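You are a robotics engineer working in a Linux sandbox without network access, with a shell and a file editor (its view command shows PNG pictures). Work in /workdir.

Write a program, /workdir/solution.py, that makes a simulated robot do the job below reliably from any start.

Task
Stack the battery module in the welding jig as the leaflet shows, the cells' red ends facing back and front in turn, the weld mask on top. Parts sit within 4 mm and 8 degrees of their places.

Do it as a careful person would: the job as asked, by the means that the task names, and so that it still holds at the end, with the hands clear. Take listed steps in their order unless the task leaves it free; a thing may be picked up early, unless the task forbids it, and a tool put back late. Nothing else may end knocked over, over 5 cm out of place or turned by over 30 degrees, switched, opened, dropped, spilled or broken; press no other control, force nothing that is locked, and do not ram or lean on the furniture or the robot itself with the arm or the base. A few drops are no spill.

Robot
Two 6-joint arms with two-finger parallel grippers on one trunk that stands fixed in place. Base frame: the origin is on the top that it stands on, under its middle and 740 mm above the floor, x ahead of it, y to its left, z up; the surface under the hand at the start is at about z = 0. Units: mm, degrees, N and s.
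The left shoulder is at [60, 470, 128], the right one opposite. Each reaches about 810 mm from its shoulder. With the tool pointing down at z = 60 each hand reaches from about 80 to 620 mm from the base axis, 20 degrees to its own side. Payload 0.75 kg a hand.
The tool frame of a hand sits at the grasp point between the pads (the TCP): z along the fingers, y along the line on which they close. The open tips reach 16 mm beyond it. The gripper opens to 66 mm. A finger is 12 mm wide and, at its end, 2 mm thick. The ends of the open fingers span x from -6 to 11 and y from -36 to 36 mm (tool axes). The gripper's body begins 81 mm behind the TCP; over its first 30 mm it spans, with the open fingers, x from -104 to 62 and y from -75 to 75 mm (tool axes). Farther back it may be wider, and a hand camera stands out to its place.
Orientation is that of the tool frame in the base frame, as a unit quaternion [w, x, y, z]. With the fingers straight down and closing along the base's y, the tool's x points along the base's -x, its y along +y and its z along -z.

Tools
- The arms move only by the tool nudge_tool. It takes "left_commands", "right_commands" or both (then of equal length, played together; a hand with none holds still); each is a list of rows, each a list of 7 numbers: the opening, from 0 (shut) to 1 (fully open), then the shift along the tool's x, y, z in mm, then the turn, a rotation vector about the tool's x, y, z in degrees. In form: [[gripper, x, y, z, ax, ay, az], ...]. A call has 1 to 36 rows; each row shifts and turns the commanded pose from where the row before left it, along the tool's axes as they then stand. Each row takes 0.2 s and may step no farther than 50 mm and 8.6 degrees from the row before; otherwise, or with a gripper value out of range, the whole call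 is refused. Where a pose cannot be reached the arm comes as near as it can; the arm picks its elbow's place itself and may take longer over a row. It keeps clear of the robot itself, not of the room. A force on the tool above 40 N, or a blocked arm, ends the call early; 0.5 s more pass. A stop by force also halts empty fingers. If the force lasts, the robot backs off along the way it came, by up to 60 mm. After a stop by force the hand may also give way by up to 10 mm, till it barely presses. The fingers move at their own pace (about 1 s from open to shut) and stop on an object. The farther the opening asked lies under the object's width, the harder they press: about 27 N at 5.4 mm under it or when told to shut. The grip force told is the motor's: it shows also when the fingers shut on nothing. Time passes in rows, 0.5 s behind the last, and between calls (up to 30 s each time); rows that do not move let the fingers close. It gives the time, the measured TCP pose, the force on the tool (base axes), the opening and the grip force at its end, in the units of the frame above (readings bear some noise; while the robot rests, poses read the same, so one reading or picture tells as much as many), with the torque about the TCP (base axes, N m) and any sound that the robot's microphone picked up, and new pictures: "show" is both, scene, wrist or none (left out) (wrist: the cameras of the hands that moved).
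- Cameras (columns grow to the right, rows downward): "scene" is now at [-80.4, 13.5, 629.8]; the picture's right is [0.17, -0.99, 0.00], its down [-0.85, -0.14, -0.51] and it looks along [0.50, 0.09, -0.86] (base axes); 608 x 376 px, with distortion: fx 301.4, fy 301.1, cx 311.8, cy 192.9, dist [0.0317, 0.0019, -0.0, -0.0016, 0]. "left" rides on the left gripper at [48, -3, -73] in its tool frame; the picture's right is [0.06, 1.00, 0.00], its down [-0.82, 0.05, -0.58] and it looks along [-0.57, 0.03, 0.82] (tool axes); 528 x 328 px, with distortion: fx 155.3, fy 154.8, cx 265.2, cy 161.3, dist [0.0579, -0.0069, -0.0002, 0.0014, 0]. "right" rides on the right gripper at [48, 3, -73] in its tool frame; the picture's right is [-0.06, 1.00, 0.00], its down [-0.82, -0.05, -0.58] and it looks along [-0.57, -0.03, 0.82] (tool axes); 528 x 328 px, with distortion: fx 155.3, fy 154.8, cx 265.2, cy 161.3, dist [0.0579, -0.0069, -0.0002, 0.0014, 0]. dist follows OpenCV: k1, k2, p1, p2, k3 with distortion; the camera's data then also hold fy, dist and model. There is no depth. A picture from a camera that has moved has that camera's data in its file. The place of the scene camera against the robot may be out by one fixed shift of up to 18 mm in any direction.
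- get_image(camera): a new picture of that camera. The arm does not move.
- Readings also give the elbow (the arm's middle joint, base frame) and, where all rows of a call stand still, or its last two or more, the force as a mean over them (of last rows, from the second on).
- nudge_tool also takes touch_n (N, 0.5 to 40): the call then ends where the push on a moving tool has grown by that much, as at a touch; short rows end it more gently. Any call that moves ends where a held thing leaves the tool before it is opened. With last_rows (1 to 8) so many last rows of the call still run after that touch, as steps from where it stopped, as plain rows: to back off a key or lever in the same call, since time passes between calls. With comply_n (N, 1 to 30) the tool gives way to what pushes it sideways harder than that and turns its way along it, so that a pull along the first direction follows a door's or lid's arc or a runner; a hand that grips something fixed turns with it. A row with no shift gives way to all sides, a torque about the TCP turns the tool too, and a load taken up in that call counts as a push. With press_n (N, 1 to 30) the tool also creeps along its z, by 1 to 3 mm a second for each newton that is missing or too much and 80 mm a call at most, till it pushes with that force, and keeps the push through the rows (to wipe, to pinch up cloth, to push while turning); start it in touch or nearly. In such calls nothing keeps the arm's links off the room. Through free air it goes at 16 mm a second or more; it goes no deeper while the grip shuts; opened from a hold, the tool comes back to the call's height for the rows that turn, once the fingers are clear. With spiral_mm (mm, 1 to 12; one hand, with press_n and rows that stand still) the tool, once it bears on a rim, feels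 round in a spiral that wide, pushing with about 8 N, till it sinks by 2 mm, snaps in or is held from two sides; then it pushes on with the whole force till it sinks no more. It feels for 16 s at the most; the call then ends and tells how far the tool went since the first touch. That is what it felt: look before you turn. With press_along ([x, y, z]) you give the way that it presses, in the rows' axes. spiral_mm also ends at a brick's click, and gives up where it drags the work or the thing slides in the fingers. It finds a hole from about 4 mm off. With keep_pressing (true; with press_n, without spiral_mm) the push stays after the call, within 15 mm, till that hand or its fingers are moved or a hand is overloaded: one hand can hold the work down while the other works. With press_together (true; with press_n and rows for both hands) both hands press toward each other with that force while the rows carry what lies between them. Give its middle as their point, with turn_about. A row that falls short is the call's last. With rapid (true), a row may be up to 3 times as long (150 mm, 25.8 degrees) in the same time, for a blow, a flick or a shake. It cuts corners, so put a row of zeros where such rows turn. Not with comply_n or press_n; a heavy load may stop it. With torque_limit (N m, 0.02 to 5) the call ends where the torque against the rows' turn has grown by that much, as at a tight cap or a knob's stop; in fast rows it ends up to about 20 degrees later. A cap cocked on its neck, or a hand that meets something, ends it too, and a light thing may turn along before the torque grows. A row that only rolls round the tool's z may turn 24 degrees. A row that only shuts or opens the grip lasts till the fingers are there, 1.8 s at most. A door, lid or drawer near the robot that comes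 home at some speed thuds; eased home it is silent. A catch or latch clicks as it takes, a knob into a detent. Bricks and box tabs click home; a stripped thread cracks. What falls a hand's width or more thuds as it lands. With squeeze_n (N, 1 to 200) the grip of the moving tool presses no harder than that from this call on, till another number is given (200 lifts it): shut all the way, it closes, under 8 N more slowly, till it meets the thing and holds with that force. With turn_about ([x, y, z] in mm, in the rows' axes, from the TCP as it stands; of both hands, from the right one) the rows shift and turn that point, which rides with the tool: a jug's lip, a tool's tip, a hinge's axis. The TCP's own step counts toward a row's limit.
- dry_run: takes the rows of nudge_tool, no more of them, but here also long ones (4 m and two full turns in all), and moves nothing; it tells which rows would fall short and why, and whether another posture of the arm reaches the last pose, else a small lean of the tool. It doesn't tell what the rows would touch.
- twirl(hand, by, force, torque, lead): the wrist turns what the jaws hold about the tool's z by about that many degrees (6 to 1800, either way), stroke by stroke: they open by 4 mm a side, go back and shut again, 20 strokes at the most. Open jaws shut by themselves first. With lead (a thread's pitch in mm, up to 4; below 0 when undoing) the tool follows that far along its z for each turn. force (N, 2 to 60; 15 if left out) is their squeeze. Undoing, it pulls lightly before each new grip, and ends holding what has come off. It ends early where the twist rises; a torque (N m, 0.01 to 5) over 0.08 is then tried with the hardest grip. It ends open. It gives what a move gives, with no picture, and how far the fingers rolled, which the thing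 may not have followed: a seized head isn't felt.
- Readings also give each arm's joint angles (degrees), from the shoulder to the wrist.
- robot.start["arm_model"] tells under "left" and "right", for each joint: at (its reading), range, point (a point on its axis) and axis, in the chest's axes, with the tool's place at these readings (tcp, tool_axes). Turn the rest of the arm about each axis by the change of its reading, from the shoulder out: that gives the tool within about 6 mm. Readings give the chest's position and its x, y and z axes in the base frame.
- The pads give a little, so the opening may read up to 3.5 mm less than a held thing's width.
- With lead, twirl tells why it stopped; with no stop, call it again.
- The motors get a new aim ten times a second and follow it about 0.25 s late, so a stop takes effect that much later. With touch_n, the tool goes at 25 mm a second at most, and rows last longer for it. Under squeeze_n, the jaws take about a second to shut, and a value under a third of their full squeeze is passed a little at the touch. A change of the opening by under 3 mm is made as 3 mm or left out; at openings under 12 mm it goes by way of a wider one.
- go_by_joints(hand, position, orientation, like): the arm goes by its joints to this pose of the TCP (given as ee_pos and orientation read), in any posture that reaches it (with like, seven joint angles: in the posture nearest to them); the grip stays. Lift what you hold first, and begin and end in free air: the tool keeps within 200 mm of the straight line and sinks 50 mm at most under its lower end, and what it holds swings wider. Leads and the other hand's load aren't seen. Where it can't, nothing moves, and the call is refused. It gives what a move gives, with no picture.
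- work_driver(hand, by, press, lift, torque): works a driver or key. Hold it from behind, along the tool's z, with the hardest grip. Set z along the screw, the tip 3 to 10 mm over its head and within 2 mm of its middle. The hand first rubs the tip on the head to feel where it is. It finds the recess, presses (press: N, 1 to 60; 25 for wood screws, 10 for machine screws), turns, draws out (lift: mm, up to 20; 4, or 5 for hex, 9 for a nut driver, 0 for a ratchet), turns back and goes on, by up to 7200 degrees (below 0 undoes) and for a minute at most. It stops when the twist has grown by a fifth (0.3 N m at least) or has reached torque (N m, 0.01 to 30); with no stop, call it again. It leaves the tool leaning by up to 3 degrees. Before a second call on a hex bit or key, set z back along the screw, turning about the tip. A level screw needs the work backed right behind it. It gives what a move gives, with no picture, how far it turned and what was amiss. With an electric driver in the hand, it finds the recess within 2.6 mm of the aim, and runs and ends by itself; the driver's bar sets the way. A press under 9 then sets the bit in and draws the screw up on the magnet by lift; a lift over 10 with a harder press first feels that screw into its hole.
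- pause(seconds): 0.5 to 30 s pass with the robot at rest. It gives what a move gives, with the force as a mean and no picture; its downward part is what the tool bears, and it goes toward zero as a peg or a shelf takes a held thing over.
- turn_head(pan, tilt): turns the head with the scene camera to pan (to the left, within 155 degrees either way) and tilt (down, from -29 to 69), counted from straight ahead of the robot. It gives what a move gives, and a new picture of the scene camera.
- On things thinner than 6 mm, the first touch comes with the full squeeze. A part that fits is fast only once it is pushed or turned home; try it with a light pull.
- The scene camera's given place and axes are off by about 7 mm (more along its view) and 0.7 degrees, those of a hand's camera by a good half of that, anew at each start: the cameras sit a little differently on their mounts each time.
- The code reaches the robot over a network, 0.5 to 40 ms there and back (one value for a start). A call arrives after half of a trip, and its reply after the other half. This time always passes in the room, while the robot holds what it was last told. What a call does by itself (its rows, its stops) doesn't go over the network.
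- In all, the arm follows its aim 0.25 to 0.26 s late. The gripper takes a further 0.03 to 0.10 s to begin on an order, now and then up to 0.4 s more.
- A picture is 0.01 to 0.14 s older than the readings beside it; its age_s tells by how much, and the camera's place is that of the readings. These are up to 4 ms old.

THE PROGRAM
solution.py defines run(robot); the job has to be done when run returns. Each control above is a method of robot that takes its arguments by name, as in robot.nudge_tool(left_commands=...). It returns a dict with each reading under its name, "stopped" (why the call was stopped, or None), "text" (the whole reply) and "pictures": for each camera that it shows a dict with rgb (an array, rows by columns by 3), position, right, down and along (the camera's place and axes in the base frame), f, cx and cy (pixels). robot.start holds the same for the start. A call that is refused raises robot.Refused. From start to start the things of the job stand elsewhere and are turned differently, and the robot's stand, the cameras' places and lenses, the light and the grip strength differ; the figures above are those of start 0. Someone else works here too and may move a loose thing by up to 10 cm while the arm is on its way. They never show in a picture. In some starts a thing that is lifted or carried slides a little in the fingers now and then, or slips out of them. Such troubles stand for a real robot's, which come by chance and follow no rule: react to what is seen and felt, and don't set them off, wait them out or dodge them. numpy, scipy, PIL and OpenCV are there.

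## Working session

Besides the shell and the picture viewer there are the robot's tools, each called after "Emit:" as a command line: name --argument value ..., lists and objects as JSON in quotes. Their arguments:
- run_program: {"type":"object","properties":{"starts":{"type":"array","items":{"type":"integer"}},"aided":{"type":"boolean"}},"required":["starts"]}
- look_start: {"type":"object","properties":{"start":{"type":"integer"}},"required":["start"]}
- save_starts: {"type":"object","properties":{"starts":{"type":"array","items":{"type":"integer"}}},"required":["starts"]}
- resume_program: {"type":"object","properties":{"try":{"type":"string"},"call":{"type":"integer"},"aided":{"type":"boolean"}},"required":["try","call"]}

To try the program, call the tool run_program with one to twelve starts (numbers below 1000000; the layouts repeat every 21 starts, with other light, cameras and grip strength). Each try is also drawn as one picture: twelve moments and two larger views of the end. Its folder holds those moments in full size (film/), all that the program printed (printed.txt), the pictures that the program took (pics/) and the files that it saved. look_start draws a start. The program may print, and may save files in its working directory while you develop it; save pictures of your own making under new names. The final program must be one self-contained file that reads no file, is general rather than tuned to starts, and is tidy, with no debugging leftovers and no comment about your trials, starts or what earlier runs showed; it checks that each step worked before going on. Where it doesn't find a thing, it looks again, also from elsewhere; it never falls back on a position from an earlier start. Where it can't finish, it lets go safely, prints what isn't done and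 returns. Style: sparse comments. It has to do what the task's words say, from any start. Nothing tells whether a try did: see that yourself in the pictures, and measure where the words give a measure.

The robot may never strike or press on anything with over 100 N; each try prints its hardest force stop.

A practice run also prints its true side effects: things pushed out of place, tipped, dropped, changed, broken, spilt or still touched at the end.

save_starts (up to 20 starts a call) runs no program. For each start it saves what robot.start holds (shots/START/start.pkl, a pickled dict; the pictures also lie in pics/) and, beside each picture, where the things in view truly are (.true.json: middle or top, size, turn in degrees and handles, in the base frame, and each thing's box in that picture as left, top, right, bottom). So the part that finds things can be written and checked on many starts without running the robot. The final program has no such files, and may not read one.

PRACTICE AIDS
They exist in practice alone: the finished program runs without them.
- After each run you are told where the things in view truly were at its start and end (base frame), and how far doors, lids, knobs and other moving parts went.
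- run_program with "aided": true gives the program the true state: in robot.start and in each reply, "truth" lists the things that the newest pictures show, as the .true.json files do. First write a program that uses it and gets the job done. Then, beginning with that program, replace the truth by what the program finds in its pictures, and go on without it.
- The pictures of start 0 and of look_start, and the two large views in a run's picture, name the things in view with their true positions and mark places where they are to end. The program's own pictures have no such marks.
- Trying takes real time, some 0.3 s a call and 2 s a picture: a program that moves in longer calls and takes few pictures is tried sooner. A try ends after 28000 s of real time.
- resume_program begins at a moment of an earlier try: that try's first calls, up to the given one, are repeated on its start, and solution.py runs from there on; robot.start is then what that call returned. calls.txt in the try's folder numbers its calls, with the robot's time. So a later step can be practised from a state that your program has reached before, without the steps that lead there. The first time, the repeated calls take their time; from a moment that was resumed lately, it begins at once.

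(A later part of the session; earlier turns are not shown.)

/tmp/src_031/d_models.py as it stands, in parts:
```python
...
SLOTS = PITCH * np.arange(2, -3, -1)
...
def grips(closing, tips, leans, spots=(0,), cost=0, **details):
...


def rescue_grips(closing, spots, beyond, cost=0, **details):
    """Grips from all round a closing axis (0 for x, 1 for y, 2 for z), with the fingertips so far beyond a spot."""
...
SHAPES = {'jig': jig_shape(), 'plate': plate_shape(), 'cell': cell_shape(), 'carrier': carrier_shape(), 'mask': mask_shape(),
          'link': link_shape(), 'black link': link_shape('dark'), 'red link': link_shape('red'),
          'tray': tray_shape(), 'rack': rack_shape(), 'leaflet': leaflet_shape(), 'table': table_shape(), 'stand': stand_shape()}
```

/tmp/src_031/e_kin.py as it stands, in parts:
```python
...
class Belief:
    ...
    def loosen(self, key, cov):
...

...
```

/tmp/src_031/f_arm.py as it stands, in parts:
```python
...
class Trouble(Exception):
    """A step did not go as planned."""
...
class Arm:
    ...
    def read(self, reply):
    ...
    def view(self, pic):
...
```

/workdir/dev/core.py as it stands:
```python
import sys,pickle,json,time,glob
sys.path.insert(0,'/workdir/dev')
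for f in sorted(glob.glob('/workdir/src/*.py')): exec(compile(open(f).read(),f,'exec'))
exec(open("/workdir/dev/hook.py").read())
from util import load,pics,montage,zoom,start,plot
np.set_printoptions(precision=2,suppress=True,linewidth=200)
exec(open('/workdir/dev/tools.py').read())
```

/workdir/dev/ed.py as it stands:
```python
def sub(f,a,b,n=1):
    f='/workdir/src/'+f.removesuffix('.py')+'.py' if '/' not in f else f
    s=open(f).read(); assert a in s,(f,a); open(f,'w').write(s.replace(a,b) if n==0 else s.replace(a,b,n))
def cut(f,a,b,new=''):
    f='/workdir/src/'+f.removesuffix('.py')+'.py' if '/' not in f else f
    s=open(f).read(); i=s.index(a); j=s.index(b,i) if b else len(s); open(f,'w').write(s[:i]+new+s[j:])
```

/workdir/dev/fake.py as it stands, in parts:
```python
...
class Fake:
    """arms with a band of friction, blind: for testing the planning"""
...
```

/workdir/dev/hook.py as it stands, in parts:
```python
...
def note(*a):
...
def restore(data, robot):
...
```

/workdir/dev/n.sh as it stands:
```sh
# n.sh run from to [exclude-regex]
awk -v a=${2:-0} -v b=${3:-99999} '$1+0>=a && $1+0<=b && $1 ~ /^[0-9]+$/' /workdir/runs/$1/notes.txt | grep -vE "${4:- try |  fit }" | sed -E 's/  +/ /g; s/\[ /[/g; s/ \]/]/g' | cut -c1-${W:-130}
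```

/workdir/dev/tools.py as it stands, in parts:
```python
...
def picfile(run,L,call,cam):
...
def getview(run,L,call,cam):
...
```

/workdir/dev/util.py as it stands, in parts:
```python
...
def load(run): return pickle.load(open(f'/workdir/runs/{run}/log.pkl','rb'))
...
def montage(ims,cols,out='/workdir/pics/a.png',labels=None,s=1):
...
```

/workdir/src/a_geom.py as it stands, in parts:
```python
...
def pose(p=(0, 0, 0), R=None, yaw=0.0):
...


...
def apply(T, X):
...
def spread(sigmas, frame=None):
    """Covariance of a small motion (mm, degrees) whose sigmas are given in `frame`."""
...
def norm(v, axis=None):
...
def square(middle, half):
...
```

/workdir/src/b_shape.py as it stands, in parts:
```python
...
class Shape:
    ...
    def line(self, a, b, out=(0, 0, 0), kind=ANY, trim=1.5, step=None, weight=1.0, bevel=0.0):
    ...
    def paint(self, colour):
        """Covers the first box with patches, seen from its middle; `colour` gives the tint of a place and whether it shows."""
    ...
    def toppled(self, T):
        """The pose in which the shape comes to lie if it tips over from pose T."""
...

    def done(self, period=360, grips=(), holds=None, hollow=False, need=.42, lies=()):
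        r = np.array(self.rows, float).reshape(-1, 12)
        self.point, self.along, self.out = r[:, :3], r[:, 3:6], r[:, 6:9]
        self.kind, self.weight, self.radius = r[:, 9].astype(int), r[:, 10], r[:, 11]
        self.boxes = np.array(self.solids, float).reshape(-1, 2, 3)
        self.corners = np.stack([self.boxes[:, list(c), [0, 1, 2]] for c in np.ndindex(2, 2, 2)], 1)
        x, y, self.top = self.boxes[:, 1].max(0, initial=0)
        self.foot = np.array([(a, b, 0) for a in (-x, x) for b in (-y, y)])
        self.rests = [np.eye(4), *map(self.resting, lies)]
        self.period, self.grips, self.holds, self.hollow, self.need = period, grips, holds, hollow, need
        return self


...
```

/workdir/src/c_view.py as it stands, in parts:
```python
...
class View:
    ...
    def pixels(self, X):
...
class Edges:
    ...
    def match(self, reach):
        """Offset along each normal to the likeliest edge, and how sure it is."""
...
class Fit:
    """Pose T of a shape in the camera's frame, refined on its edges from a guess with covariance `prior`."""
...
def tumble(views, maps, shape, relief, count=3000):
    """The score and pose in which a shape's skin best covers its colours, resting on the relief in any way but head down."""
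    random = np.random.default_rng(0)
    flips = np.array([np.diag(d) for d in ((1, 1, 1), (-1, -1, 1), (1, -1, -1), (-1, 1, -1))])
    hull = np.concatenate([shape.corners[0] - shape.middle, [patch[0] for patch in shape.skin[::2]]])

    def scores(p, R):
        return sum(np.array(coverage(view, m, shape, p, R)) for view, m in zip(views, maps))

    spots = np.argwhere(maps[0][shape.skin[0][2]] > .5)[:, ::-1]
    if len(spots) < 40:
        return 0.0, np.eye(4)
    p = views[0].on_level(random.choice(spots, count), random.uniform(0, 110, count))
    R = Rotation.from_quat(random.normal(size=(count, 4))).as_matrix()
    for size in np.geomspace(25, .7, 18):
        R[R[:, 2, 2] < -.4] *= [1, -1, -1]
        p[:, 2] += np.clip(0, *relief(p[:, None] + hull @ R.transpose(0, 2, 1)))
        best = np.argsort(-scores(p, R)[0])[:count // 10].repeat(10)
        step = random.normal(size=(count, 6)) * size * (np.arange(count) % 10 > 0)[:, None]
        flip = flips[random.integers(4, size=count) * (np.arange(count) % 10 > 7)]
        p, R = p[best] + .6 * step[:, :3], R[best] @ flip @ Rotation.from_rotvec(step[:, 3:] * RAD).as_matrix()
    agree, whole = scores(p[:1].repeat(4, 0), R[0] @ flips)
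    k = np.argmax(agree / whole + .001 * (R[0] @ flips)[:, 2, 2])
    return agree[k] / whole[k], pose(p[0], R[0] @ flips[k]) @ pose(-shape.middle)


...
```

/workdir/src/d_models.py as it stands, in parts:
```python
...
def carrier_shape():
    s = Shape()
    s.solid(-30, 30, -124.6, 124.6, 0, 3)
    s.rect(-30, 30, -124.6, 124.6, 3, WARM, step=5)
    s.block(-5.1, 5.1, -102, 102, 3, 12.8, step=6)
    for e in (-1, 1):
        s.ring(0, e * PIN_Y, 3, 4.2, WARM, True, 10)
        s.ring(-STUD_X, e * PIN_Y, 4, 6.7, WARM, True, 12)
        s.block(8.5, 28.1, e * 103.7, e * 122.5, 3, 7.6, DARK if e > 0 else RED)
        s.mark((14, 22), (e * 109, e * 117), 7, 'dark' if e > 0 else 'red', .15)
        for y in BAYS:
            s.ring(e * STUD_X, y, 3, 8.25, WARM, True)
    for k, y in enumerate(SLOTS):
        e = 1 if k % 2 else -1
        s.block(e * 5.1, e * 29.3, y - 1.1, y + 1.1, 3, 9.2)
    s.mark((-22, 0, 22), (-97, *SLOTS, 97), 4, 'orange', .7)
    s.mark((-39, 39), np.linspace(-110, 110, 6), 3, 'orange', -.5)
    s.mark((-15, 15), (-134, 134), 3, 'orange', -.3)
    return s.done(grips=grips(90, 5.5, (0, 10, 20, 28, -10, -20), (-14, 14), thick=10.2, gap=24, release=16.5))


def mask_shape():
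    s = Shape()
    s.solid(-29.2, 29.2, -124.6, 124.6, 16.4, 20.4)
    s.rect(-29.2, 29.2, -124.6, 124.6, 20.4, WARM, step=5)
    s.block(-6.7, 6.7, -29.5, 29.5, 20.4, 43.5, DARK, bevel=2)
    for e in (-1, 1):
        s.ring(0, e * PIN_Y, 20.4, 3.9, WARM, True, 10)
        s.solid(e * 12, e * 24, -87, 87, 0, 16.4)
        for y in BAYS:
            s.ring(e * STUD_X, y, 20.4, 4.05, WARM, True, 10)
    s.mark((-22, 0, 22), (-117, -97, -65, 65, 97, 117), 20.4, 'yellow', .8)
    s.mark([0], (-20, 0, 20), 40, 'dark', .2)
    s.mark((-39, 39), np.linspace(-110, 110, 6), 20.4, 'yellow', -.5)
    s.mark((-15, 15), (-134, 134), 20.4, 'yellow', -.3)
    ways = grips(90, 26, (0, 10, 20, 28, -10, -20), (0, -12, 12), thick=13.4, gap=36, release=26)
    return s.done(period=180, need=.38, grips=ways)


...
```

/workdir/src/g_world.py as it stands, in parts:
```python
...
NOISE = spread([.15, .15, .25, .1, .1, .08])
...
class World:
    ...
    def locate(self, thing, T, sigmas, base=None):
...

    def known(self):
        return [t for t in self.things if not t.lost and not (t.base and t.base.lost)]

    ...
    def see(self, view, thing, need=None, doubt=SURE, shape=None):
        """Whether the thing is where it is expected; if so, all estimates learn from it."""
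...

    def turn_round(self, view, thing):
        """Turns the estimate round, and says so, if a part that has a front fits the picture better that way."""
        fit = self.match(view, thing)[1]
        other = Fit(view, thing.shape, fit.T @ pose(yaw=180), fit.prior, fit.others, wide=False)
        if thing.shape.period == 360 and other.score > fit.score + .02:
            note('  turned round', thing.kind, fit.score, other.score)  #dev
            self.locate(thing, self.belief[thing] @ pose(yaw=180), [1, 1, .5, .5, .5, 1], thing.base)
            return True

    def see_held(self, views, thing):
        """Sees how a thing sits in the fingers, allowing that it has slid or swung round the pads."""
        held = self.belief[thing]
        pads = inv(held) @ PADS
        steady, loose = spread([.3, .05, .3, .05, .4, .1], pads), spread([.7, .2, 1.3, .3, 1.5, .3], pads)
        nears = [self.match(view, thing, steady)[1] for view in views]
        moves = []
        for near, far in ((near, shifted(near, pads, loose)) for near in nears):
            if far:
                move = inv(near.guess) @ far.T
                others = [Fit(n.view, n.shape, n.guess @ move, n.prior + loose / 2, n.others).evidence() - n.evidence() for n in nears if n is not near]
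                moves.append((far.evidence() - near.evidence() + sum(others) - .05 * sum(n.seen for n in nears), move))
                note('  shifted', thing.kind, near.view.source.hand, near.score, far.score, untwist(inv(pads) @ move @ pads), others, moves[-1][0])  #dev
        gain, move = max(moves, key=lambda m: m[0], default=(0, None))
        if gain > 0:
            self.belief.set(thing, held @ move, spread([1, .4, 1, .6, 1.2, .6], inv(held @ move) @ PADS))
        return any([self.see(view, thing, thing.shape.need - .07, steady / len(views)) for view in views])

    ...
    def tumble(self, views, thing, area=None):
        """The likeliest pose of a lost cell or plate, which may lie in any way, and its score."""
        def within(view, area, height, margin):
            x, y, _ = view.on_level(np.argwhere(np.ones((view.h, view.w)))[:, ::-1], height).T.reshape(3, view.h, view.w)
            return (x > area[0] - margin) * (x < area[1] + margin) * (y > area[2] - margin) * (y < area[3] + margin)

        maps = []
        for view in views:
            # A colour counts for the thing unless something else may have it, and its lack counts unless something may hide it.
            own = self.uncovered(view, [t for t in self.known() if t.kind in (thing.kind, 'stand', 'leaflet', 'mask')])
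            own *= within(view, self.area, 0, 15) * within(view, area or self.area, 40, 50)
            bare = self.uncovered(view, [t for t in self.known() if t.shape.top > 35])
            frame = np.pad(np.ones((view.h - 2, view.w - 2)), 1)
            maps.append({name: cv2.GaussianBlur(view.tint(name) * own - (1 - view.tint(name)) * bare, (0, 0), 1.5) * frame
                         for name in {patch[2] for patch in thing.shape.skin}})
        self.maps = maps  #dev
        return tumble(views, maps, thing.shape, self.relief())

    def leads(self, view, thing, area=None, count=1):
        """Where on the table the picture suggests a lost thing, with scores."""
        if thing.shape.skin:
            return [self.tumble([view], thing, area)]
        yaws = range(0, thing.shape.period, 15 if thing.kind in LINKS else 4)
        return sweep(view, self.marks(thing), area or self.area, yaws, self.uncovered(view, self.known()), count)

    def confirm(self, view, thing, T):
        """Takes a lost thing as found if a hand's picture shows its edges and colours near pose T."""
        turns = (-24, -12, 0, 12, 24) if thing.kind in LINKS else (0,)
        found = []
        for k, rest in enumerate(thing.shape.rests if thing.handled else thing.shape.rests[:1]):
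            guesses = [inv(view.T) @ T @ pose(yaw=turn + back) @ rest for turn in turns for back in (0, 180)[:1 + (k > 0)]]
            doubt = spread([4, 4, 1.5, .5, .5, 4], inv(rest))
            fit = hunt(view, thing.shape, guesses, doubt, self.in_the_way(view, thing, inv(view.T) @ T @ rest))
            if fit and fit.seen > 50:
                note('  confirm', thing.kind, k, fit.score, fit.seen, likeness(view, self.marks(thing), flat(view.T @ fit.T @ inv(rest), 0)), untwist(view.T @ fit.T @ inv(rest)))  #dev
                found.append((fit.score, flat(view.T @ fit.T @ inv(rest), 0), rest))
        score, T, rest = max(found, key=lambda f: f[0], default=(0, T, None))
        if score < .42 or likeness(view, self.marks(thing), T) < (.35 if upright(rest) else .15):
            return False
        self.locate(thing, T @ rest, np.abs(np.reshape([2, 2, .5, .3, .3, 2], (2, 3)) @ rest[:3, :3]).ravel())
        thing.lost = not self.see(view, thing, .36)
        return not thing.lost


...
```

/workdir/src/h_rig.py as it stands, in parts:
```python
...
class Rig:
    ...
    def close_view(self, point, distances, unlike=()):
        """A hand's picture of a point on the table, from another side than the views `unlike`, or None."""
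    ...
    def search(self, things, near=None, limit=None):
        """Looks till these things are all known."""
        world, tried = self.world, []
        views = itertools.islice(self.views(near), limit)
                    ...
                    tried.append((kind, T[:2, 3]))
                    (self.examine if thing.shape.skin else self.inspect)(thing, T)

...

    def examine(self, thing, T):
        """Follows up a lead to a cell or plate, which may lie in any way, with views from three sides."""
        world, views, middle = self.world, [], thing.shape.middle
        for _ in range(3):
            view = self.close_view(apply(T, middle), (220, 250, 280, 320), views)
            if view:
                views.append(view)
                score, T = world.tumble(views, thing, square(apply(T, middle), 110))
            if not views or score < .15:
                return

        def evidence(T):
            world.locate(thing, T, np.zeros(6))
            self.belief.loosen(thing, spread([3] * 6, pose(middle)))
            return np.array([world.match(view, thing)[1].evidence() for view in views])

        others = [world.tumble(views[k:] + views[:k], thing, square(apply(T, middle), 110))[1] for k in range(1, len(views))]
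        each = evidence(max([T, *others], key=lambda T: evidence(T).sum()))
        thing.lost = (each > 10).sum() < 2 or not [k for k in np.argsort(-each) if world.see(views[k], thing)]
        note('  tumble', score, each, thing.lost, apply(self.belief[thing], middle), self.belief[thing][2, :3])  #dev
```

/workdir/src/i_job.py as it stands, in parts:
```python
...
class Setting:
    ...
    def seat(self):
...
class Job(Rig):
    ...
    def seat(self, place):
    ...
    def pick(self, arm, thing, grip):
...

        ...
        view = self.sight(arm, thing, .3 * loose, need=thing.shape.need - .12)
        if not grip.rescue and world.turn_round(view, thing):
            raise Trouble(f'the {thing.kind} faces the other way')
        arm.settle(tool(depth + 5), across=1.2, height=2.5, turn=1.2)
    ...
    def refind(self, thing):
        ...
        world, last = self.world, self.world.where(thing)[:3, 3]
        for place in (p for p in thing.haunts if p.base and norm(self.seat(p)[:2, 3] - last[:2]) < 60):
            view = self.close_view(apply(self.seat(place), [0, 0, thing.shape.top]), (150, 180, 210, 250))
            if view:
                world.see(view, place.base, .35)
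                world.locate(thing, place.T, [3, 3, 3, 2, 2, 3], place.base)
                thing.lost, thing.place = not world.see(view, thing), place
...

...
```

```bash
cd /workdir; W=150 bash dev/n.sh 033_start80 170 310 'try|sink|peck|tipped|slid' | tail -70
```

```text
204 fit 97 plate 0.78 104 [0.2 -0.3 -0.1 -0.3 0.1 0.1] chi 0.97
209 grip miss [-0.6 -0.6 0.1 0.1 0.2 0.]
210 width 1.90
212 shifted plate right 0.40 0.52 [1.5 -0.1 11.9 0.3 -0.1 0.3] [] 6.50
212 fit 98 plate held 0.53 136 [0. -0. -0.5 -0. 0. -0.] chi 0.48
212 depth 33.00 20.98
212 put plate True [0. -32.3 12. 0. 0. 0.]
213 STOPPED stopped in row 5 (right hand): the held thing left the tool; the commanded pose is now the measured one
213 TROUBLE the right arm stopped: stopped in row 5 (right hand): the held thing left the tool; the commanded pose is now the measured one
217 fit 99 rack 0.64 100 [-0.6 0.1 0.5 0. 0.1 0.] chi 1.02
217 fit 100 plate 0.40 82 [3.6 -0.8 -0.1 0.2 2.4 0.] chi 1.72
217 carry plate right [393.4 -277.5 5.6 0.1 1.9 1.8] lean 0.00 3 0.00 False
219 fit 101 rack 0.59 131 [0.5 0.6 -0.5 0.1 -0.1 -0.] chi 1.08
219 fit 102 plate 0.28 102 [4.9 1. -5.8 0.1 -0.6 0.2] chi 3.45
219 TROUBLE the plate is not where it should be
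222 fit 103 rack 0.71 97 [-0.3 0.6 0.4 -0. 0.1 0.] chi 0.61
224 fit 104 rack 0.64 98 [-0.3 0.1 0.2 0. 0.1 -0.] chi 0.65
224 fit 105 plate 0.37 82 [3.6 -0.9 -0.2 -0. 2.5 -0.3] chi 1.77
224 carry plate right [387.8 -239.1 6. 0. -0.5 1.7] lean 0.00 3 0.00 False
226 fit 106 rack 0.53 156 [0.2 -0.2 -0.3 0.1 -0.2 -0.1] chi 0.96
226 fit 107 plate 0.26 74 [-0.2 3.4 -0. -0.8 -0. 0.6] chi 2.03
226 TROUBLE the plate is not where it should be
229 fit 108 rack 0.71 99 [-0.2 -0.3 0.3 -0. 0. 0.] chi 0.54
231 fit 109 rack 0.47 103 [-0.1 0.3 0.1 0. 0. -0.] chi 0.49
231 fit 110 plate 0.49 67 [2.2 2. 0.2 -1.4 1.6 -0.4] chi 1.47
231 carry plate right [389.8 -237.4 6.2 -1.4 1. 1.3] lean 0.00 3 0.00 False
233 fit 111 rack 0.53 154 [1.3 -0.9 -1.3 0.2 -0.2 0.] chi 2.63
233 fit 112 plate 0.56 96 [-3. 7.3 3.9 3.1 0.5 0.1] chi 3.46
235 fit 113 rack 0.59 151 [0. -0.7 -0.6 0.2 -0. -0.] chi 1.94
235 fit 114 plate 0.58 79 [0.1 -0.5 5.6 -0.4 2.2 0.3] chi 3.71
247 grip miss [-1.3 -1.3 -0.9 -0.4 0.2 0.1]
248 width 14.60
248 TROUBLE the fingers did not get the plate
253 carry plate right [393.7 -278.3 5.6 -0.2 2. 1.6] lean 10.00 3 0.00 False
255 fit 115 rack 0.33 143 [-0.8 -0.2 0.3 -0. 0. -0.2] chi 1.41
255 fit 116 plate 0.01 91 [0.1 0.4 0. 0. -0. -0.5] chi 0.41
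255 TROUBLE the plate is not where it should be
258 fit 117 rack 0.50 102 [-0.7 2.7 0.4 0. 0. -0.1] chi 1.11
260 fit 118 rack 0.49 105 [-0. 0.3 0.1 0. 0. -0.] chi 0.38
260 fit 119 plate 0.36 75 [-2.6 1.5 -3.1 -1.1 -2.2 -0.4] chi 1.88
260 carry plate right [386.6 -273.6 2.9 -0.9 -2.7 1.2] lean 10.00 3 0.00 False
262 fit 120 rack 0.38 143 [1.2 0.9 -0.1 0. -0.3 -0.] chi 1.43
262 fit 121 plate 0.16 114 [0.2 6.5 0.1 3.3 -0. 0.6] chi 2.74
262 TROUBLE the plate is not where it should be
265 fit 122 rack 0.70 94 [-0.3 10.5 0.2 0.1 0. 0.] chi 3.30
267 fit 123 rack 0.62 104 [-0.1 0.3 0. 0.1 0. -0.] chi 0.54
267 fit 124 plate 0.38 81 [3.3 -0.9 0.1 0.1 2.2 -0.3] chi 1.59
267 carry plate right [392.3 -265.2 6.1 0.3 1.6 1.4] lean 10.00 3 0.00 False
269 fit 125 rack 0.66 100 [-0.5 0.3 0.1 0. 0.1 0.] chi 0.76
269 fit 126 plate 0.23 88 [-0.1 1.6 -0.2 -0. -0.2 -0.8] chi 1.21
269 TROUBLE the plate is not where it should be
272 fit 127 rack 0.68 101 [-0.1 0.2 0.4 -0. 0.1 -0.] chi 0.68
274 fit 128 rack 0.62 105 [0. 0.1 0. 0. 0. -0.] chi 0.24
274 fit 129 plate 0.37 62 [3.4 -1.3 -0.1 0.2 2.5 0.1] chi 1.74
274 carry plate right [392.5 -265.1 5.9 0.4 1.9 1.8] lean 10.00 3 0.00 False
276 fit 130 rack 0.53 140 [2.3 0.4 0.4 -0. -0.3 -0.1] chi 2.29
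276 fit 131 plate 0.34 93 [-1.9 1.2 -1.5 -0.2 -0.2 0.3] chi 1.74
276 TROUBLE the plate is not where it should be
279 fit 132 rack 0.69 103 [-0.8 -0.2 0.3 -0. 0. 0.1] chi 0.50
281 fit 133 rack 0.62 104 [-0.1 0.1 -0. 0. 0. 0.] chi 0.29
281 fit 134 plate 0.39 80 [3.4 -0.9 -0.1 0.2 2.4 -0.] chi 1.67
281 carry plate right [387. -217.5 15.3 1.1 3.6 1.6] lean 10.00 3 0.00 False
283 fit 135 rack 0.53 178 [0.2 -2.8 -1.5 0.3 -0.1 0.1] chi 4.58
283 fit 136 plate 0.42 73 [-2.1 -5.2 -0.3 -0.1 0.5 -0.6] chi 3.37
285 fit 137 rack 0.55 155 [0.4 0.4 -0.6 0.2 -0. 0.] chi 1.82
285 fit 138 plate 0.30 102 [0. 0.6 0.1 0.1 -0. 0.3] chi 1.24
294 grip miss [0.1 0.1 0.8 0.2 0.1 0.2]
295 width 15.10
295 TROUBLE the fingers did not get the plate
295 FAILED plate the fingers did not get the plate
```

```bash
cd /workdir; for s in 76 77 78 79 81 82 84; do echo == $s; grep -E "DROP|FAILED|checkpoint" runs/033_start$s/notes.txt | awk '/DROP/{d=$0; gsub(/ +/," ",d); sub(/\[ /,"[",d); split(d,a,"["); split(a[2],b," "); printf "%s(%d,%d,%d) ",a[1],b[1],b[2],b[3]; p=1} /FAILED/{printf "%s ", $0; p=1} /checkpoint/{if(p) print "->" $1; p=0} END{print ""}'; done
```

```text
== 76
539 DROP cell (282,142,171) ->600
614 DROP cell (422,281,63) ->656
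943 DROP carrier (239,54,206) ->1002
1250 DROP black link (186,161,157) 1302 FAILED black link the fingers did not get the black link ->1308
1326 DROP red link (244,-40,183) 1404 FAILED red link the red link is not where it should be ->1408
1457 DROP mask (263,87,210) 1632 FAILED mask the mask sits askew in the fingers 
== 77
335 DROP cell (304,104,171) ->387
568 DROP cell (221,220,111) ->896
936 DROP carrier (226,-324,176) ->999
1048 DROP link (128,-161,114) ->1092
1211 DROP link (279,-51,206) 1271 FAILED link the link is not where it should be ->1275
1413 DROP mask (176,78,199) 2339 FAILED mask no mask was found 
== 78
306 DROP cell (333,315,126) ->356
643 DROP cell (255,148,100) ->868
911 DROP carrier (240,-327,43) ->966
1114 DROP link (492,-286,60) ->1152
1294 DROP red link (294,-419,72) ->1359
1383 DROP mask (208,-2,195) 2089 FAILED mask no mask was found 
== 79
456 DROP cell (244,71,140) ->516
627 DROP cell (98,-121,179) ->938
966 DROP carrier (257,11,193) ->1005
1059 DROP link (162,-230,37) ->1120
1134 DROP link (436,-88,68) ->1173
1514 DROP mask (85,210,37) 1758 FAILED mask the fingers did not get the mask 
== 81
505 DROP cell (170,43,174) ->562
883 DROP carrier (115,-165,251) 1379 FAILED carrier no carrier was found 
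== 82
390 DROP cell (331,182,183) ->442
456 DROP cell (322,68,137) 848 FAILED cell the right arm stopped: stopped in row 2 (right hand): the force on the tool passed its limit at 46 N (the readings are from after the stop); the commanded pose is now the measured one ->853
1042 FAILED cell the right arm stopped: stopped in row 2 (right hand): the force on the tool passed its limit at 45 N (the readings are from after the stop); the commanded pose is now the measured one ->1047
1087 DROP carrier (270,-62,191) 1922 FAILED carrier no carrier was found 
== 84
432 DROP cell (316,414,148) ->509
526 DROP cell (258,82,138) ->1287
2494 DROP carrier (238,-166,156) 2586 FAILED carrier the carrier is not where it should be 
```

```bash
cd /workdir/dev; cat > t_end.py <<'E'
from core import *
ims=[];lab=[]
for run in sys.argv[1:]:
    L=load(run);call=max(i for i,c in enumerate(L['calls'],1) if 'scene' in c[2]['pictures'])
    fs=sorted(glob.glob(f'/workdir/runs/{run}/film/*.png'));im=cv2.imread(fs[-1])[:,:,::-1]
    h,w=im.shape[:2];ims.append(cv2.resize(im[int(.25*h):int(.97*h),int(.2*w):int(.8*w)],(420,312),interpolation=cv2.INTER_CUBIC));lab.append(run)
montage(ims,4,labels=lab)
E
python t_end.py 033_start{76,77,78,79,80,81,82,84}
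```

```text
(no output)
```

View /workdir/pics/a.png

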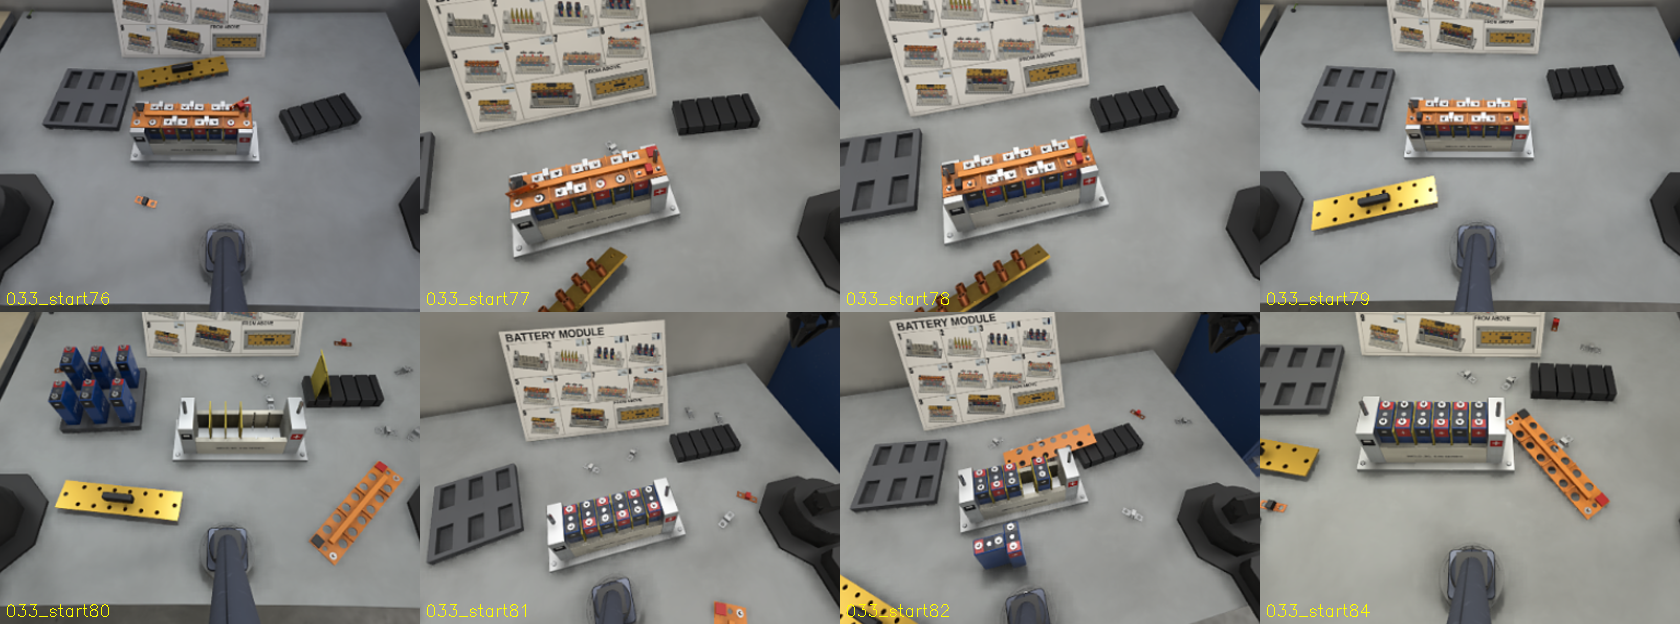

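```bash
cd /workdir; X='try|sink|peck|tipped|slid|entry|seat'; W=130 bash dev/n.sh 033_start79 1505 1620 "$X" | head -36; echo; W=130 bash dev/n.sh 033_start82 456 850 "$X| fit |depth|grip miss" | head -48
```

```text
1508 grip miss [0.7 -0.7 0.9 -0. 0.1 -0.4]
1509 width 13.70
1509 draw 20 [-10. -17.3 3.5] 0.00
1513 fit 434 mask held 0.48 134 [-0. -0.5 -0.4 -0.6 -0.1 -0.2] chi 0.73
1513 depth 17.50 18.39
1513 put mask True [0. 0. 127.2 0. 0. 0.]
1514 DROP mask [85.6 210.2 37.9 0.1 -0. 13.2]
1516 TROUBLE dropped
1520 leads mask 0.50 [84. 213.7] mask 0.44 [87. 147.7]
1522 confirm mask 0 0.49 179.16 0.55 [93.6 178. 0.6 -0.1 -0.2 13.2]
1522 fit 435 mask 0.49 179 [-0.1 0.1 0.3 -0. -0.1 -0.] chi 0.54
1539 carry mask left [93.4 178.1 0.1 -0. -0.1 13.2] lean 0.00 13.40 0.00 False
1541 fit 436 mask 0.44 223 [-0.5 0.5 0.3 0. 0.1 -0.2] chi 0.66
1543 fit 437 mask 0.42 209 [0.1 -0.1 -0.1 0. 0. -0.1] chi 0.47
1549 grip miss [-0.1 0.8 0.4 0.3 0.1 -0.3]
1550 width 0.00
1550 TROUBLE the fingers did not get the mask
1571 carry mask left [93. 178.3 0.2 0. -0. 13.] lean 0.00 13.40 0.00 False
1573 fit 438 mask 0.50 213 [0. -0.1 -0.2 -0. -0. 0.1] chi 0.39
1575 fit 439 mask 0.48 213 [-0.2 -0.1 0.1 -0. 0. -0.1] chi 0.55
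1581 grip miss [0. -0.6 0.3 -0. 0.2 -0.4]
1582 width 13.70
1584 fit 440 mask held 0.34 137 [-0.1 0.1 0.1 -0.4 -0.1 -0.2] chi 0.63
1584 depth 17.50 18.21
1584 put mask True [0. 0. 127.2 0. 0. 0.]
1586 fit 441 jig 0.00 0 [0. 0. 0. 0. 0. 0.] chi 0.00
1586 fit 442 mask held 0.22 137 [0.1 -0. -0. 0. -0.1 -0.] chi 0.34
1586 TROUBLE the mask sits askew in the fingers
1587 put mask False [92.9 178.2 0.1 0. 0. 13.]
1589 fit 443 mask held 0.35 137 [0. -0. -0. -0.1 -0. 0.] chi 0.32
1593 fit 444 mask held 0.38 137 [0. -0.2 0.2 -0.1 -0. 0.] chi 0.63
1597 fit 445 mask 0.46 202 [0.4 -0. 0.1 -0. -0. 0.] chi 0.22
1597 placed mask [0.4 -0. 0. -0. -0. 0.]
1599 carry mask left [93.3 178.3 0.2 -0. -0. 13.] lean 10.00 13.40 0.00 False
1601 fit 446 mask 0.44 231 [-0.2 0.1 0.3 0.1 0. 0.1] chi 0.56
1603 fit 447 mask 0.38 233 [-0.2 0.2 -0.1 0. -0. -0.] chi 0.74

456 DROP cell [322.3 68.8 137.4 -4.6 6.2 -102.2]
458 TROUBLE dropped
462 leads
464 leads cell 0.43 [299.8 -79.4]
472 tumble 0.91 [45.9 47. 43.2] False [356. -53.2 20.6] [0.3 1. -0.]
519 carry cell left [331.8 184.8 50.1 -76. -64. -75.9] lean 30.00 27.60 0.00 True
526 width 27.80
529 put cell False [120. 0. 0. 0. 0. 90.]
546 placed cell [0. 0. 0. 0. 0. 0.]
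548 leads cell 0.44 [41.1 13.3]
555 leads cell 0.58 [120. 6.1]
563 tumble 0.21 [3.9 -0.1 -0.1] True [203.5 -19.9 164.6] [-0.2 0. 1.]
566 leads
568 leads
571 leads
573 leads
575 leads
577 leads
579 leads
582 leads cell 0.74 [125.5 -4.5]
586 leads
588 leads
590 leads
592 leads
594 leads cell 0.58 [121.8 -13.8]
595 leads cell 0.58 [120.7 7.9]
633 carry cell right [323.5 -9.6 20.7 91.1 17.3 40.7] lean 30.00 56 0.00 True
643 width 55.70
646 put cell False [120. 0. 0. 0. 0. 180.]
656 placed cell [0. 0. 0. 0. 0. 0.]
659 leads cell 0.93 [140.9 -6.4]
668 tumble 0.65 [57.2 25.3 88.1] False [122. 41.9 54.9] [-0. -0. 1.]
705 carry cell right [122.1 41.6 0.6 -0.3 0.1 89.6] lean 0.00 56 0.00 False
713 STOPPED stopped in row 2 (right hand): the force on the tool passed its limit at 48 N (the readings are from after the stop); 
713 TROUBLE the right arm stopped: stopped in row 2 (right hand): the force on the tool passed its limit at 48 N (the readings are
718 carry cell right [121.2 42.7 1. -0.1 0.1 89.7] lean 0.00 56 0.00 False
725 STOPPED stopped in row 2 (right hand): the force on the tool passed its limit at 46 N (the readings are from after the stop); 
725 TROUBLE the right arm stopped: stopped in row 2 (right hand): the force on the tool passed its limit at 46 N (the readings are
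735 carry cell right [121.1 43.5 1.1 -0. 0. 89.8] lean 0.00 56 0.00 False
743 STOPPED stopped in row 2 (right hand): the force on the tool passed its limit at 51 N (the readings are from after the stop); 
743 TROUBLE the right arm stopped: stopped in row 2 (right hand): the force on the tool passed its limit at 51 N (the readings are
746 carry cell left [121.1 43.5 1.1 0. -0. 89.6] lean 10.00 56 0.00 False
756 STOPPED stopped in row 2 (left hand): the force on the tool passed its limit at 54 N (the readings are from after the stop); t
756 TROUBLE the left arm stopped: stopped in row 2 (left hand): the force on the tool passed its limit at 54 N (the readings are f
799 carry cell right [122.7 44.1 1. -0.1 -0. 89.7] lean 0.00 56 0.00 False
810 STOPPED stopped in row 2 (right hand): the force on the tool passed its limit at 43 N (the readings are from after the stop); 
810 TROUBLE the right arm stopped: stopped in row 2 (right hand): the force on the tool passed its limit at 43 N (the readings are
816 carry cell right [121.3 43.9 1. -0. -0. 89.6] lean 10.00 56 0.00 False
```

```bash
cd /workdir/dev; cat > t_tum4.py <<'E'
from core import *
import fake;from fake import Fake
run=sys.argv[1];L=load(run);calls=[int(x) for x in sys.argv[3:]];kind=sys.argv[2]
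c=max(k for k in L['states'] if k<=calls[0]);fake.start=lambda i:L['start'];job=restore(L['states'][c],Fake(0));w=job.world
t=next(t for t in w.things if t.kind==kind and not t.done);ims=[]
for call in calls:
    cam=list(L['calls'][call-1][2]['pictures'])
    if not cam: print('no pic',call);continue
    v=getview(run,L,call,cam[0])
    a=[a for a in L['arms'] if a['call']==call and a['hand']==cam[0]]
    if a: arm=w.arms[cam[0]=='right'];arm.q=a[-1]['q'];arm.width=L['calls'][call-1][2][cam[0]+'_gripper_width'];p=dict(L['calls'][call-1][2]['pictures'][cam[0]]);p['rgb']=cv2.imread(picfile(run,L,call,cam[0]))[:,:,::-1];v=arm.view(p)
    score,T=w.tumble([v],t);print(call,cam,v.T[:3,3],score,apply(T,t.shape.middle))
    im=np.clip(v.rgb,0,255)*.7;b=w.maps[0][t.shape.skin[0][2]];im[...,1]+=100*np.maximum(b,0);im[...,0]+=40*(1-np.abs(b));im=np.clip(im,0,255).astype('uint8')
    X=v.pixels(apply(T,t.shape.corners[0])).round().astype(int)
    for a in range(8):
        for bit in(1,2,4):
            if not a&bit: cv2.line(im,tuple(X[a].tolist()),tuple(X[a|bit].tolist()),(255,255,0),1)
    ims.append(im[:240,64:464])
montage(ims,3)
E
python - <<'E'
from core import *
L=load('033_start82');print([(i,list(c[2]['pictures'])) for i,c in enumerate(L['calls'],1) if 545<i<566 and c[2]['pictures']])
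E
python t_tum4.py 033_start82 cell 548 551 557 560 563
```

```text
[(548, ['left']), (553, ['left']), (555, ['scene']), (557, ['right']), (560, ['left']), (563, ['right'])]
548 ['left'] [116.67  -4.54 248.88] 0.07739968348890709 [199.32 -24.12 161.26]
no pic 551
557 ['right'] [  99.49 -140.02  250.64] 0.10139712689751083 [ 216.55 -119.51  164.19]
560 ['left'] [108.41  62.74 279.44] 0.13356459881762045 [263.65 -31.27 159.77]
563 ['right'] [279.82 -37.32 212.83] 0.40535021830140033 [203.62 -20.16 166.17]
```

View /workdir/pics/a.png

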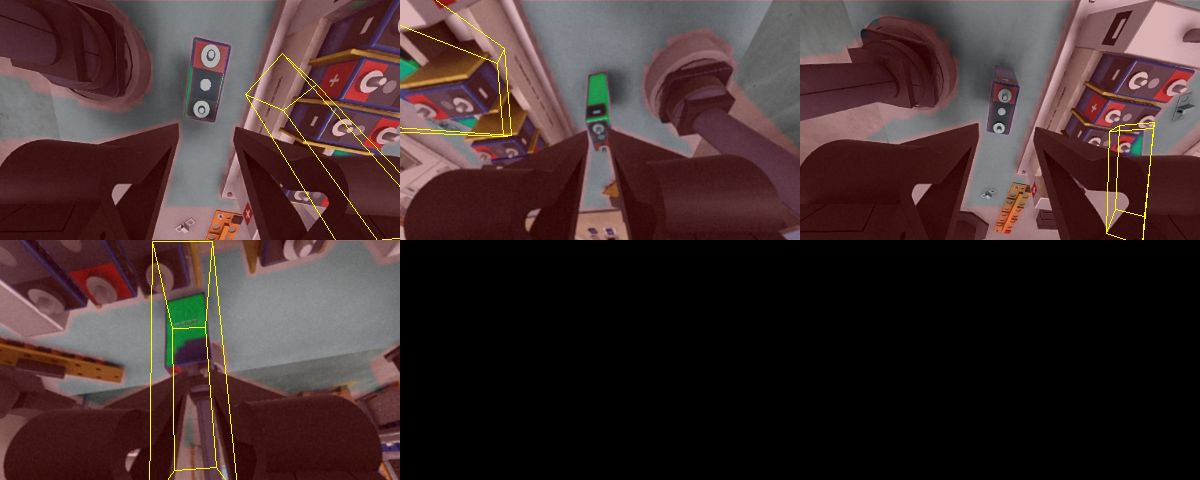

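```bash
cd /workdir; cat > /tmp/e1.py <<'E'
import sys;sys.path.insert(0,'/workdir/dev')
from ed import *
cut('g_world','    def turn_round(','    def see_held(','''    def mistaken(self, view, thing):
        """Mends the estimate, and says so, if a part fits the picture better turned round or shifted by a pitch of its holes."""
        fit, shape = self.match(view, thing)[1], thing.shape
        moves = [pose([0, y, 0], yaw=yaw) for y in shape.repeats for yaw in (0, 180)[:shape.period // 180] if y or yaw]
        scores = [Fit(view, shape, fit.T @ move, fit.prior, fit.others, wide=False).score for move in moves]
        note('  others', thing.kind, fit.score, np.array(scores) * 100)  #dev
        if max(scores, default=0) > fit.score + .02:
            self.locate(thing, self.belief[thing] @ moves[np.argmax(scores)], [1, 1, .5, .5, .5, 1], thing.base)
            return True

''')
sub('i_job','''world.turn_round(view, thing):
            raise Trouble(f'the {thing.kind} faces the other way')''','''world.mistaken(view, thing):
            raise Trouble(f'the {thing.kind} lies otherwise than it seemed')''')
sub('b_shape','need=.42, lies=()):','need=.42, lies=(), repeats=(0,)):')
sub('b_shape','''        self.period, self.grips,''','''        self.repeats = repeats
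        self.period, self.grips,''')
sub('d_models','''    return s.done(grips=grips(90, 5.5, (0, 10, 20, 28, -10, -20), (-14, 14), thick=10.2, gap=24, release=16.5))''',
'''    s.paint(lambda x, y, z: ('orange', True))
    openings = dict(thick=10.2, gap=24, release=16.5)
    ways = grips(90, 5.5, (0, 10, 20, 28, -10, -20), (-14, 14), **openings)
    return s.done(grips=ways + rescue_grips(0, [(0, y, 7.5) for y in (-14, 14)], [0], **openings), repeats=SLOTS)''')
sub('d_models','''    ways = grips(90, 26, (0, 10, 20, 28, -10, -20), (0, -12, 12), thick=13.4, gap=36, release=26)
    return s.done(period=180, need=.38, grips=ways)''','''    s.paint(lambda x, y, z: ('yellow', abs(x) > 7 or abs(y) > 30))
    openings = dict(thick=13.4, gap=36, release=26)
    ways = grips(90, 26, (0, 10, 20, 28, -10, -20), (0, -12, 12), **openings)
    return s.done(period=180, need=.38, grips=ways + rescue_grips(0, [(0, 0, 30)], [2], **openings), repeats=SLOTS)''')
sub('c_view','shape.corners[0] - shape.middle','shape.corners.reshape(-1, 3) - shape.middle')
sub('g_world','''        if thing.shape.skin:
            return [self.tumble''','''        if not thing.shape.marks:
            return [self.tumble''')
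sub('g_world','a lost cell or plate, which may lie in any way,','a lost part, which may lie in any way,')
sub('h_rig','(self.examine if thing.shape.skin else self.inspect)(thing, T)','(self.examine if thing.shape.skin and (thing.handled or not thing.shape.marks) else self.inspect)(thing, T)')
cut('h_rig','    def examine(','','''    def examine(self, thing, T):
        """Follows up a lead to a part that may lie in any way, with views from three sides."""
        world, shape, views = self.world, thing.shape, []

        def tumble(views):
            return world.tumble(views, thing, square(apply(T, shape.middle), shape.foot.max() + 80))

        def evidence(T):
            world.locate(thing, T, np.zeros(6))
            self.belief.loosen(thing, spread([3] * 6, pose(shape.middle)))
            return np.array([world.match(view, thing)[1].evidence() for view in views])

        for _ in range(3):
            view = self.close_view(apply(T, shape.middle), (220, 250, 280, 320), views)
            if view:
                views.append(view)
                score, T = tumble(views)
            if not views or score < .15:
                return
        poses = [T, *(tumble(views[k:] + views[:k])[1] for k in range(1, len(views)))]
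        poses += [T @ pose(yaw=180) for T in poses if shape.period == 360]
        each = evidence(max(poses, key=lambda T: evidence(T).sum()))
        thing.lost = (each > 10).sum() < 2 or not [k for k in np.argsort(-each) if world.see(views[k], thing)]
        note('  tumble', score, each, thing.lost, apply(self.belief[thing], thing.shape.middle), self.belief[thing][2, :3])  #dev
        T, lying = self.belief[thing], shape.toppled(self.belief[thing])
        if not thing.lost and np.abs(apply(T, shape.corners) - apply(lying, shape.corners)).max() < 4.5:
            world.lay(thing, lying)
''')
sub('g_world','''        self.locate(thing, T @ rest, np.abs(np.reshape([2, 2, .5, .3, .3, 2], (2, 3)) @ rest[:3, :3]).ravel())
''','''        self.lay(thing, T @ rest)
''')
sub('g_world','''    def known(self)''','''    def lay(self, thing, T):
        """Takes a thing to lie on the table at about this pose."""
        self.locate(thing, T, np.zeros(6))
        self.belief.loosen(thing, spread([2, 2, .5, .3, .3, 2], pose(R=T[:3, :3].T)))

    def known(self)''')
sub('i_job','''        for place in (p for p in thing.haunts if p.base and norm(self.seat(p)[:2, 3] - last[:2]) < 60):
            view = self.close_view(apply(self.seat(place), [0, 0, thing.shape.top]), (150, 180, 210, 250))
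            if view:
                world.see(view, place.base, .35)
''','''        for place in (p for p in thing.haunts if (p.base or p is thing.place) and norm(self.seat(p)[:2, 3] - last[:2]) < 60):
            view = self.close_view(apply(self.seat(place), [0, 0, thing.shape.top]), (150, 180, 210, 250))
            if view:
                if place.base:
                    world.see(view, place.base, .35)
''')
E
python /tmp/e1.py; cd dev; cat > t_al.py <<'E'
from core import *
for run in sys.argv[1:]:
    L=load(run);lines=open(f'/workdir/runs/{run}/notes.txt').read().split('\n');out=[]
    for i,l in enumerate(lines):
        if ' carry mask' in l or ' carry carrier' in l:
            ids=[int(m.split()[2]) for m in lines[i+1:i+6] if ' fit ' in m and m.split()[3] in('mask','carrier') and 'held' not in m]
            if len(ids)<2: continue
            f=L['fits'][ids[1]];v=getview(run,L,f['call'],f['cam']);s=SHAPES[f['kind']];o=[(SHAPES[k],T) for k,T in f['others']]
            fit=Fit(v,s,f['T'],f['cov']+NOISE,o)
            moves=[pose([0,y,0],yaw=yaw) for y in s.repeats for yaw in (0,180)[:s.period//180] if y or yaw]
            sc=[Fit(v,s,fit.T@m,fit.prior,o,wide=False).score for m in moves]
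            out.append(f"{f['kind'][0]}{f['call']}:{fit.score:.2f}/{max(sc):.2f}")
    print(run,*out[:6])
E
python t_al.py 033_start79 $(ls ../runs | grep ^031)
```

```text
033_start79 c957:0.61/0.61 c982:0.54/0.53 m1503:0.65/0.55 m1543:0.42/0.66 m1575:0.48/0.64 m1603:0.38/0.60
031_start52 c635:0.66/0.65 m1001:0.67/0.54 m1057:0.72/0.56
031_start58 c725:0.57/0.61 c744:0.54/0.65 c755:0.57/0.55 m1211:0.68/0.56
031_start59
031_start63 c617:0.61/0.58 m1055:0.76/0.62
031_start64 c722:0.73/0.73 m1371:0.75/0.61
031_start65 c699:0.63/0.63 m1149:0.68/0.51
031_start66 c615:0.63/0.66 m977:0.77/0.62
031_start70 c653:0.62/0.58 m1090:0.75/0.61 m1146:0.78/0.58
031_start71 c631:0.60/0.58 m1028:0.67/0.55
031_start73 c616:0.66/0.66 m953:0.75/0.60
031_start74 c674:0.68/0.68 m967:0.71/0.47 m1004:0.68/0.54
031_start75 c733:0.64/0.64 m1404:0.72/0.57
```

```bash
cd /workdir/dev; sed -i 's|out.append(.*|if f["kind"]=="carrier": out.append(f"{fit.score:.2f} {fit.seen:.0f} "+" ".join(f"{x*100:.0f}" for x in sc)+"\\n")|' t_al.py; python t_al.py $(ls ../runs | grep -E '^03[13]') | grep -v '^$' | cut -c1-70; python - <<'E'
from core import *
print([(round(y),yaw) for y in SLOTS for yaw in (0,180) if y or yaw])
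E
```

```text
031_start52 0.66 191 54 44 53 65 53 54 65 42 42
031_start58 0.57 312 51 54 61 56 61 56 54 48 48
 0.54 221 48 59 65 55 63 54 49 36 38
 0.57 205 51 45 45 51 51 48 55 51 46
031_start59
031_start63 0.61 227 47 42 52 58 51 50 58 54 48
031_start64 0.73 189 69 58 58 73 58 49 61 60 48
031_start65 0.63 229 45 44 57 63 55 52 60 54 46
031_start66 0.63 225 59 52 56 66 54 46 52 35 35
031_start70 0.62 220 42 39 42 49 47 50 58 57 48
031_start71 0.60 244 37 34 45 48 47 49 57 58 50
031_start73 0.66 203 56 45 54 66 54 57 66 44 42
031_start74 0.68 182 57 45 54 68 54 56 66 44 44
031_start75 0.64 199 55 46 56 64 56 57 64 43 42
033_start76 0.69 214 60 51 52 60 60 57 65 49 44
 0.69 237 61 52 55 60 57 59 64 48 48
033_start77 0.67 206 62 54 54 66 57 48 58 58 48
 0.59 217 52 44 50 57 51 54 61 43 42
033_start78 0.62 215 56 47 55 65 53 57 61 43 43
 0.66 209 60 54 57 67 57 49 57 55 47
033_start79 0.61 200 44 41 54 59 52 52 61 53 44
 0.54 213 48 42 41 47 49 48 53 49 46
033_start80
033_start81 0.68 202 59 50 52 62 58 54 62 49 44
033_start82 0.66 200 45 43 58 63 56 56 67 58 49
033_start84 0.60 214 46 40 53 61 49 51 58 53 46
 0.42 354 49 47 45 49 41 37 40 34 34
 0.39 334 48 53 52 44 45 37 34 26 30
 0.39 325 47 52 50 43 44 37 33 26 30
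[(65, 0), (65, 180), (32, 0), (32, 180), (0, 180), (-32, 0), (-32, 180), (-65, 0), (-65, 180)]
```

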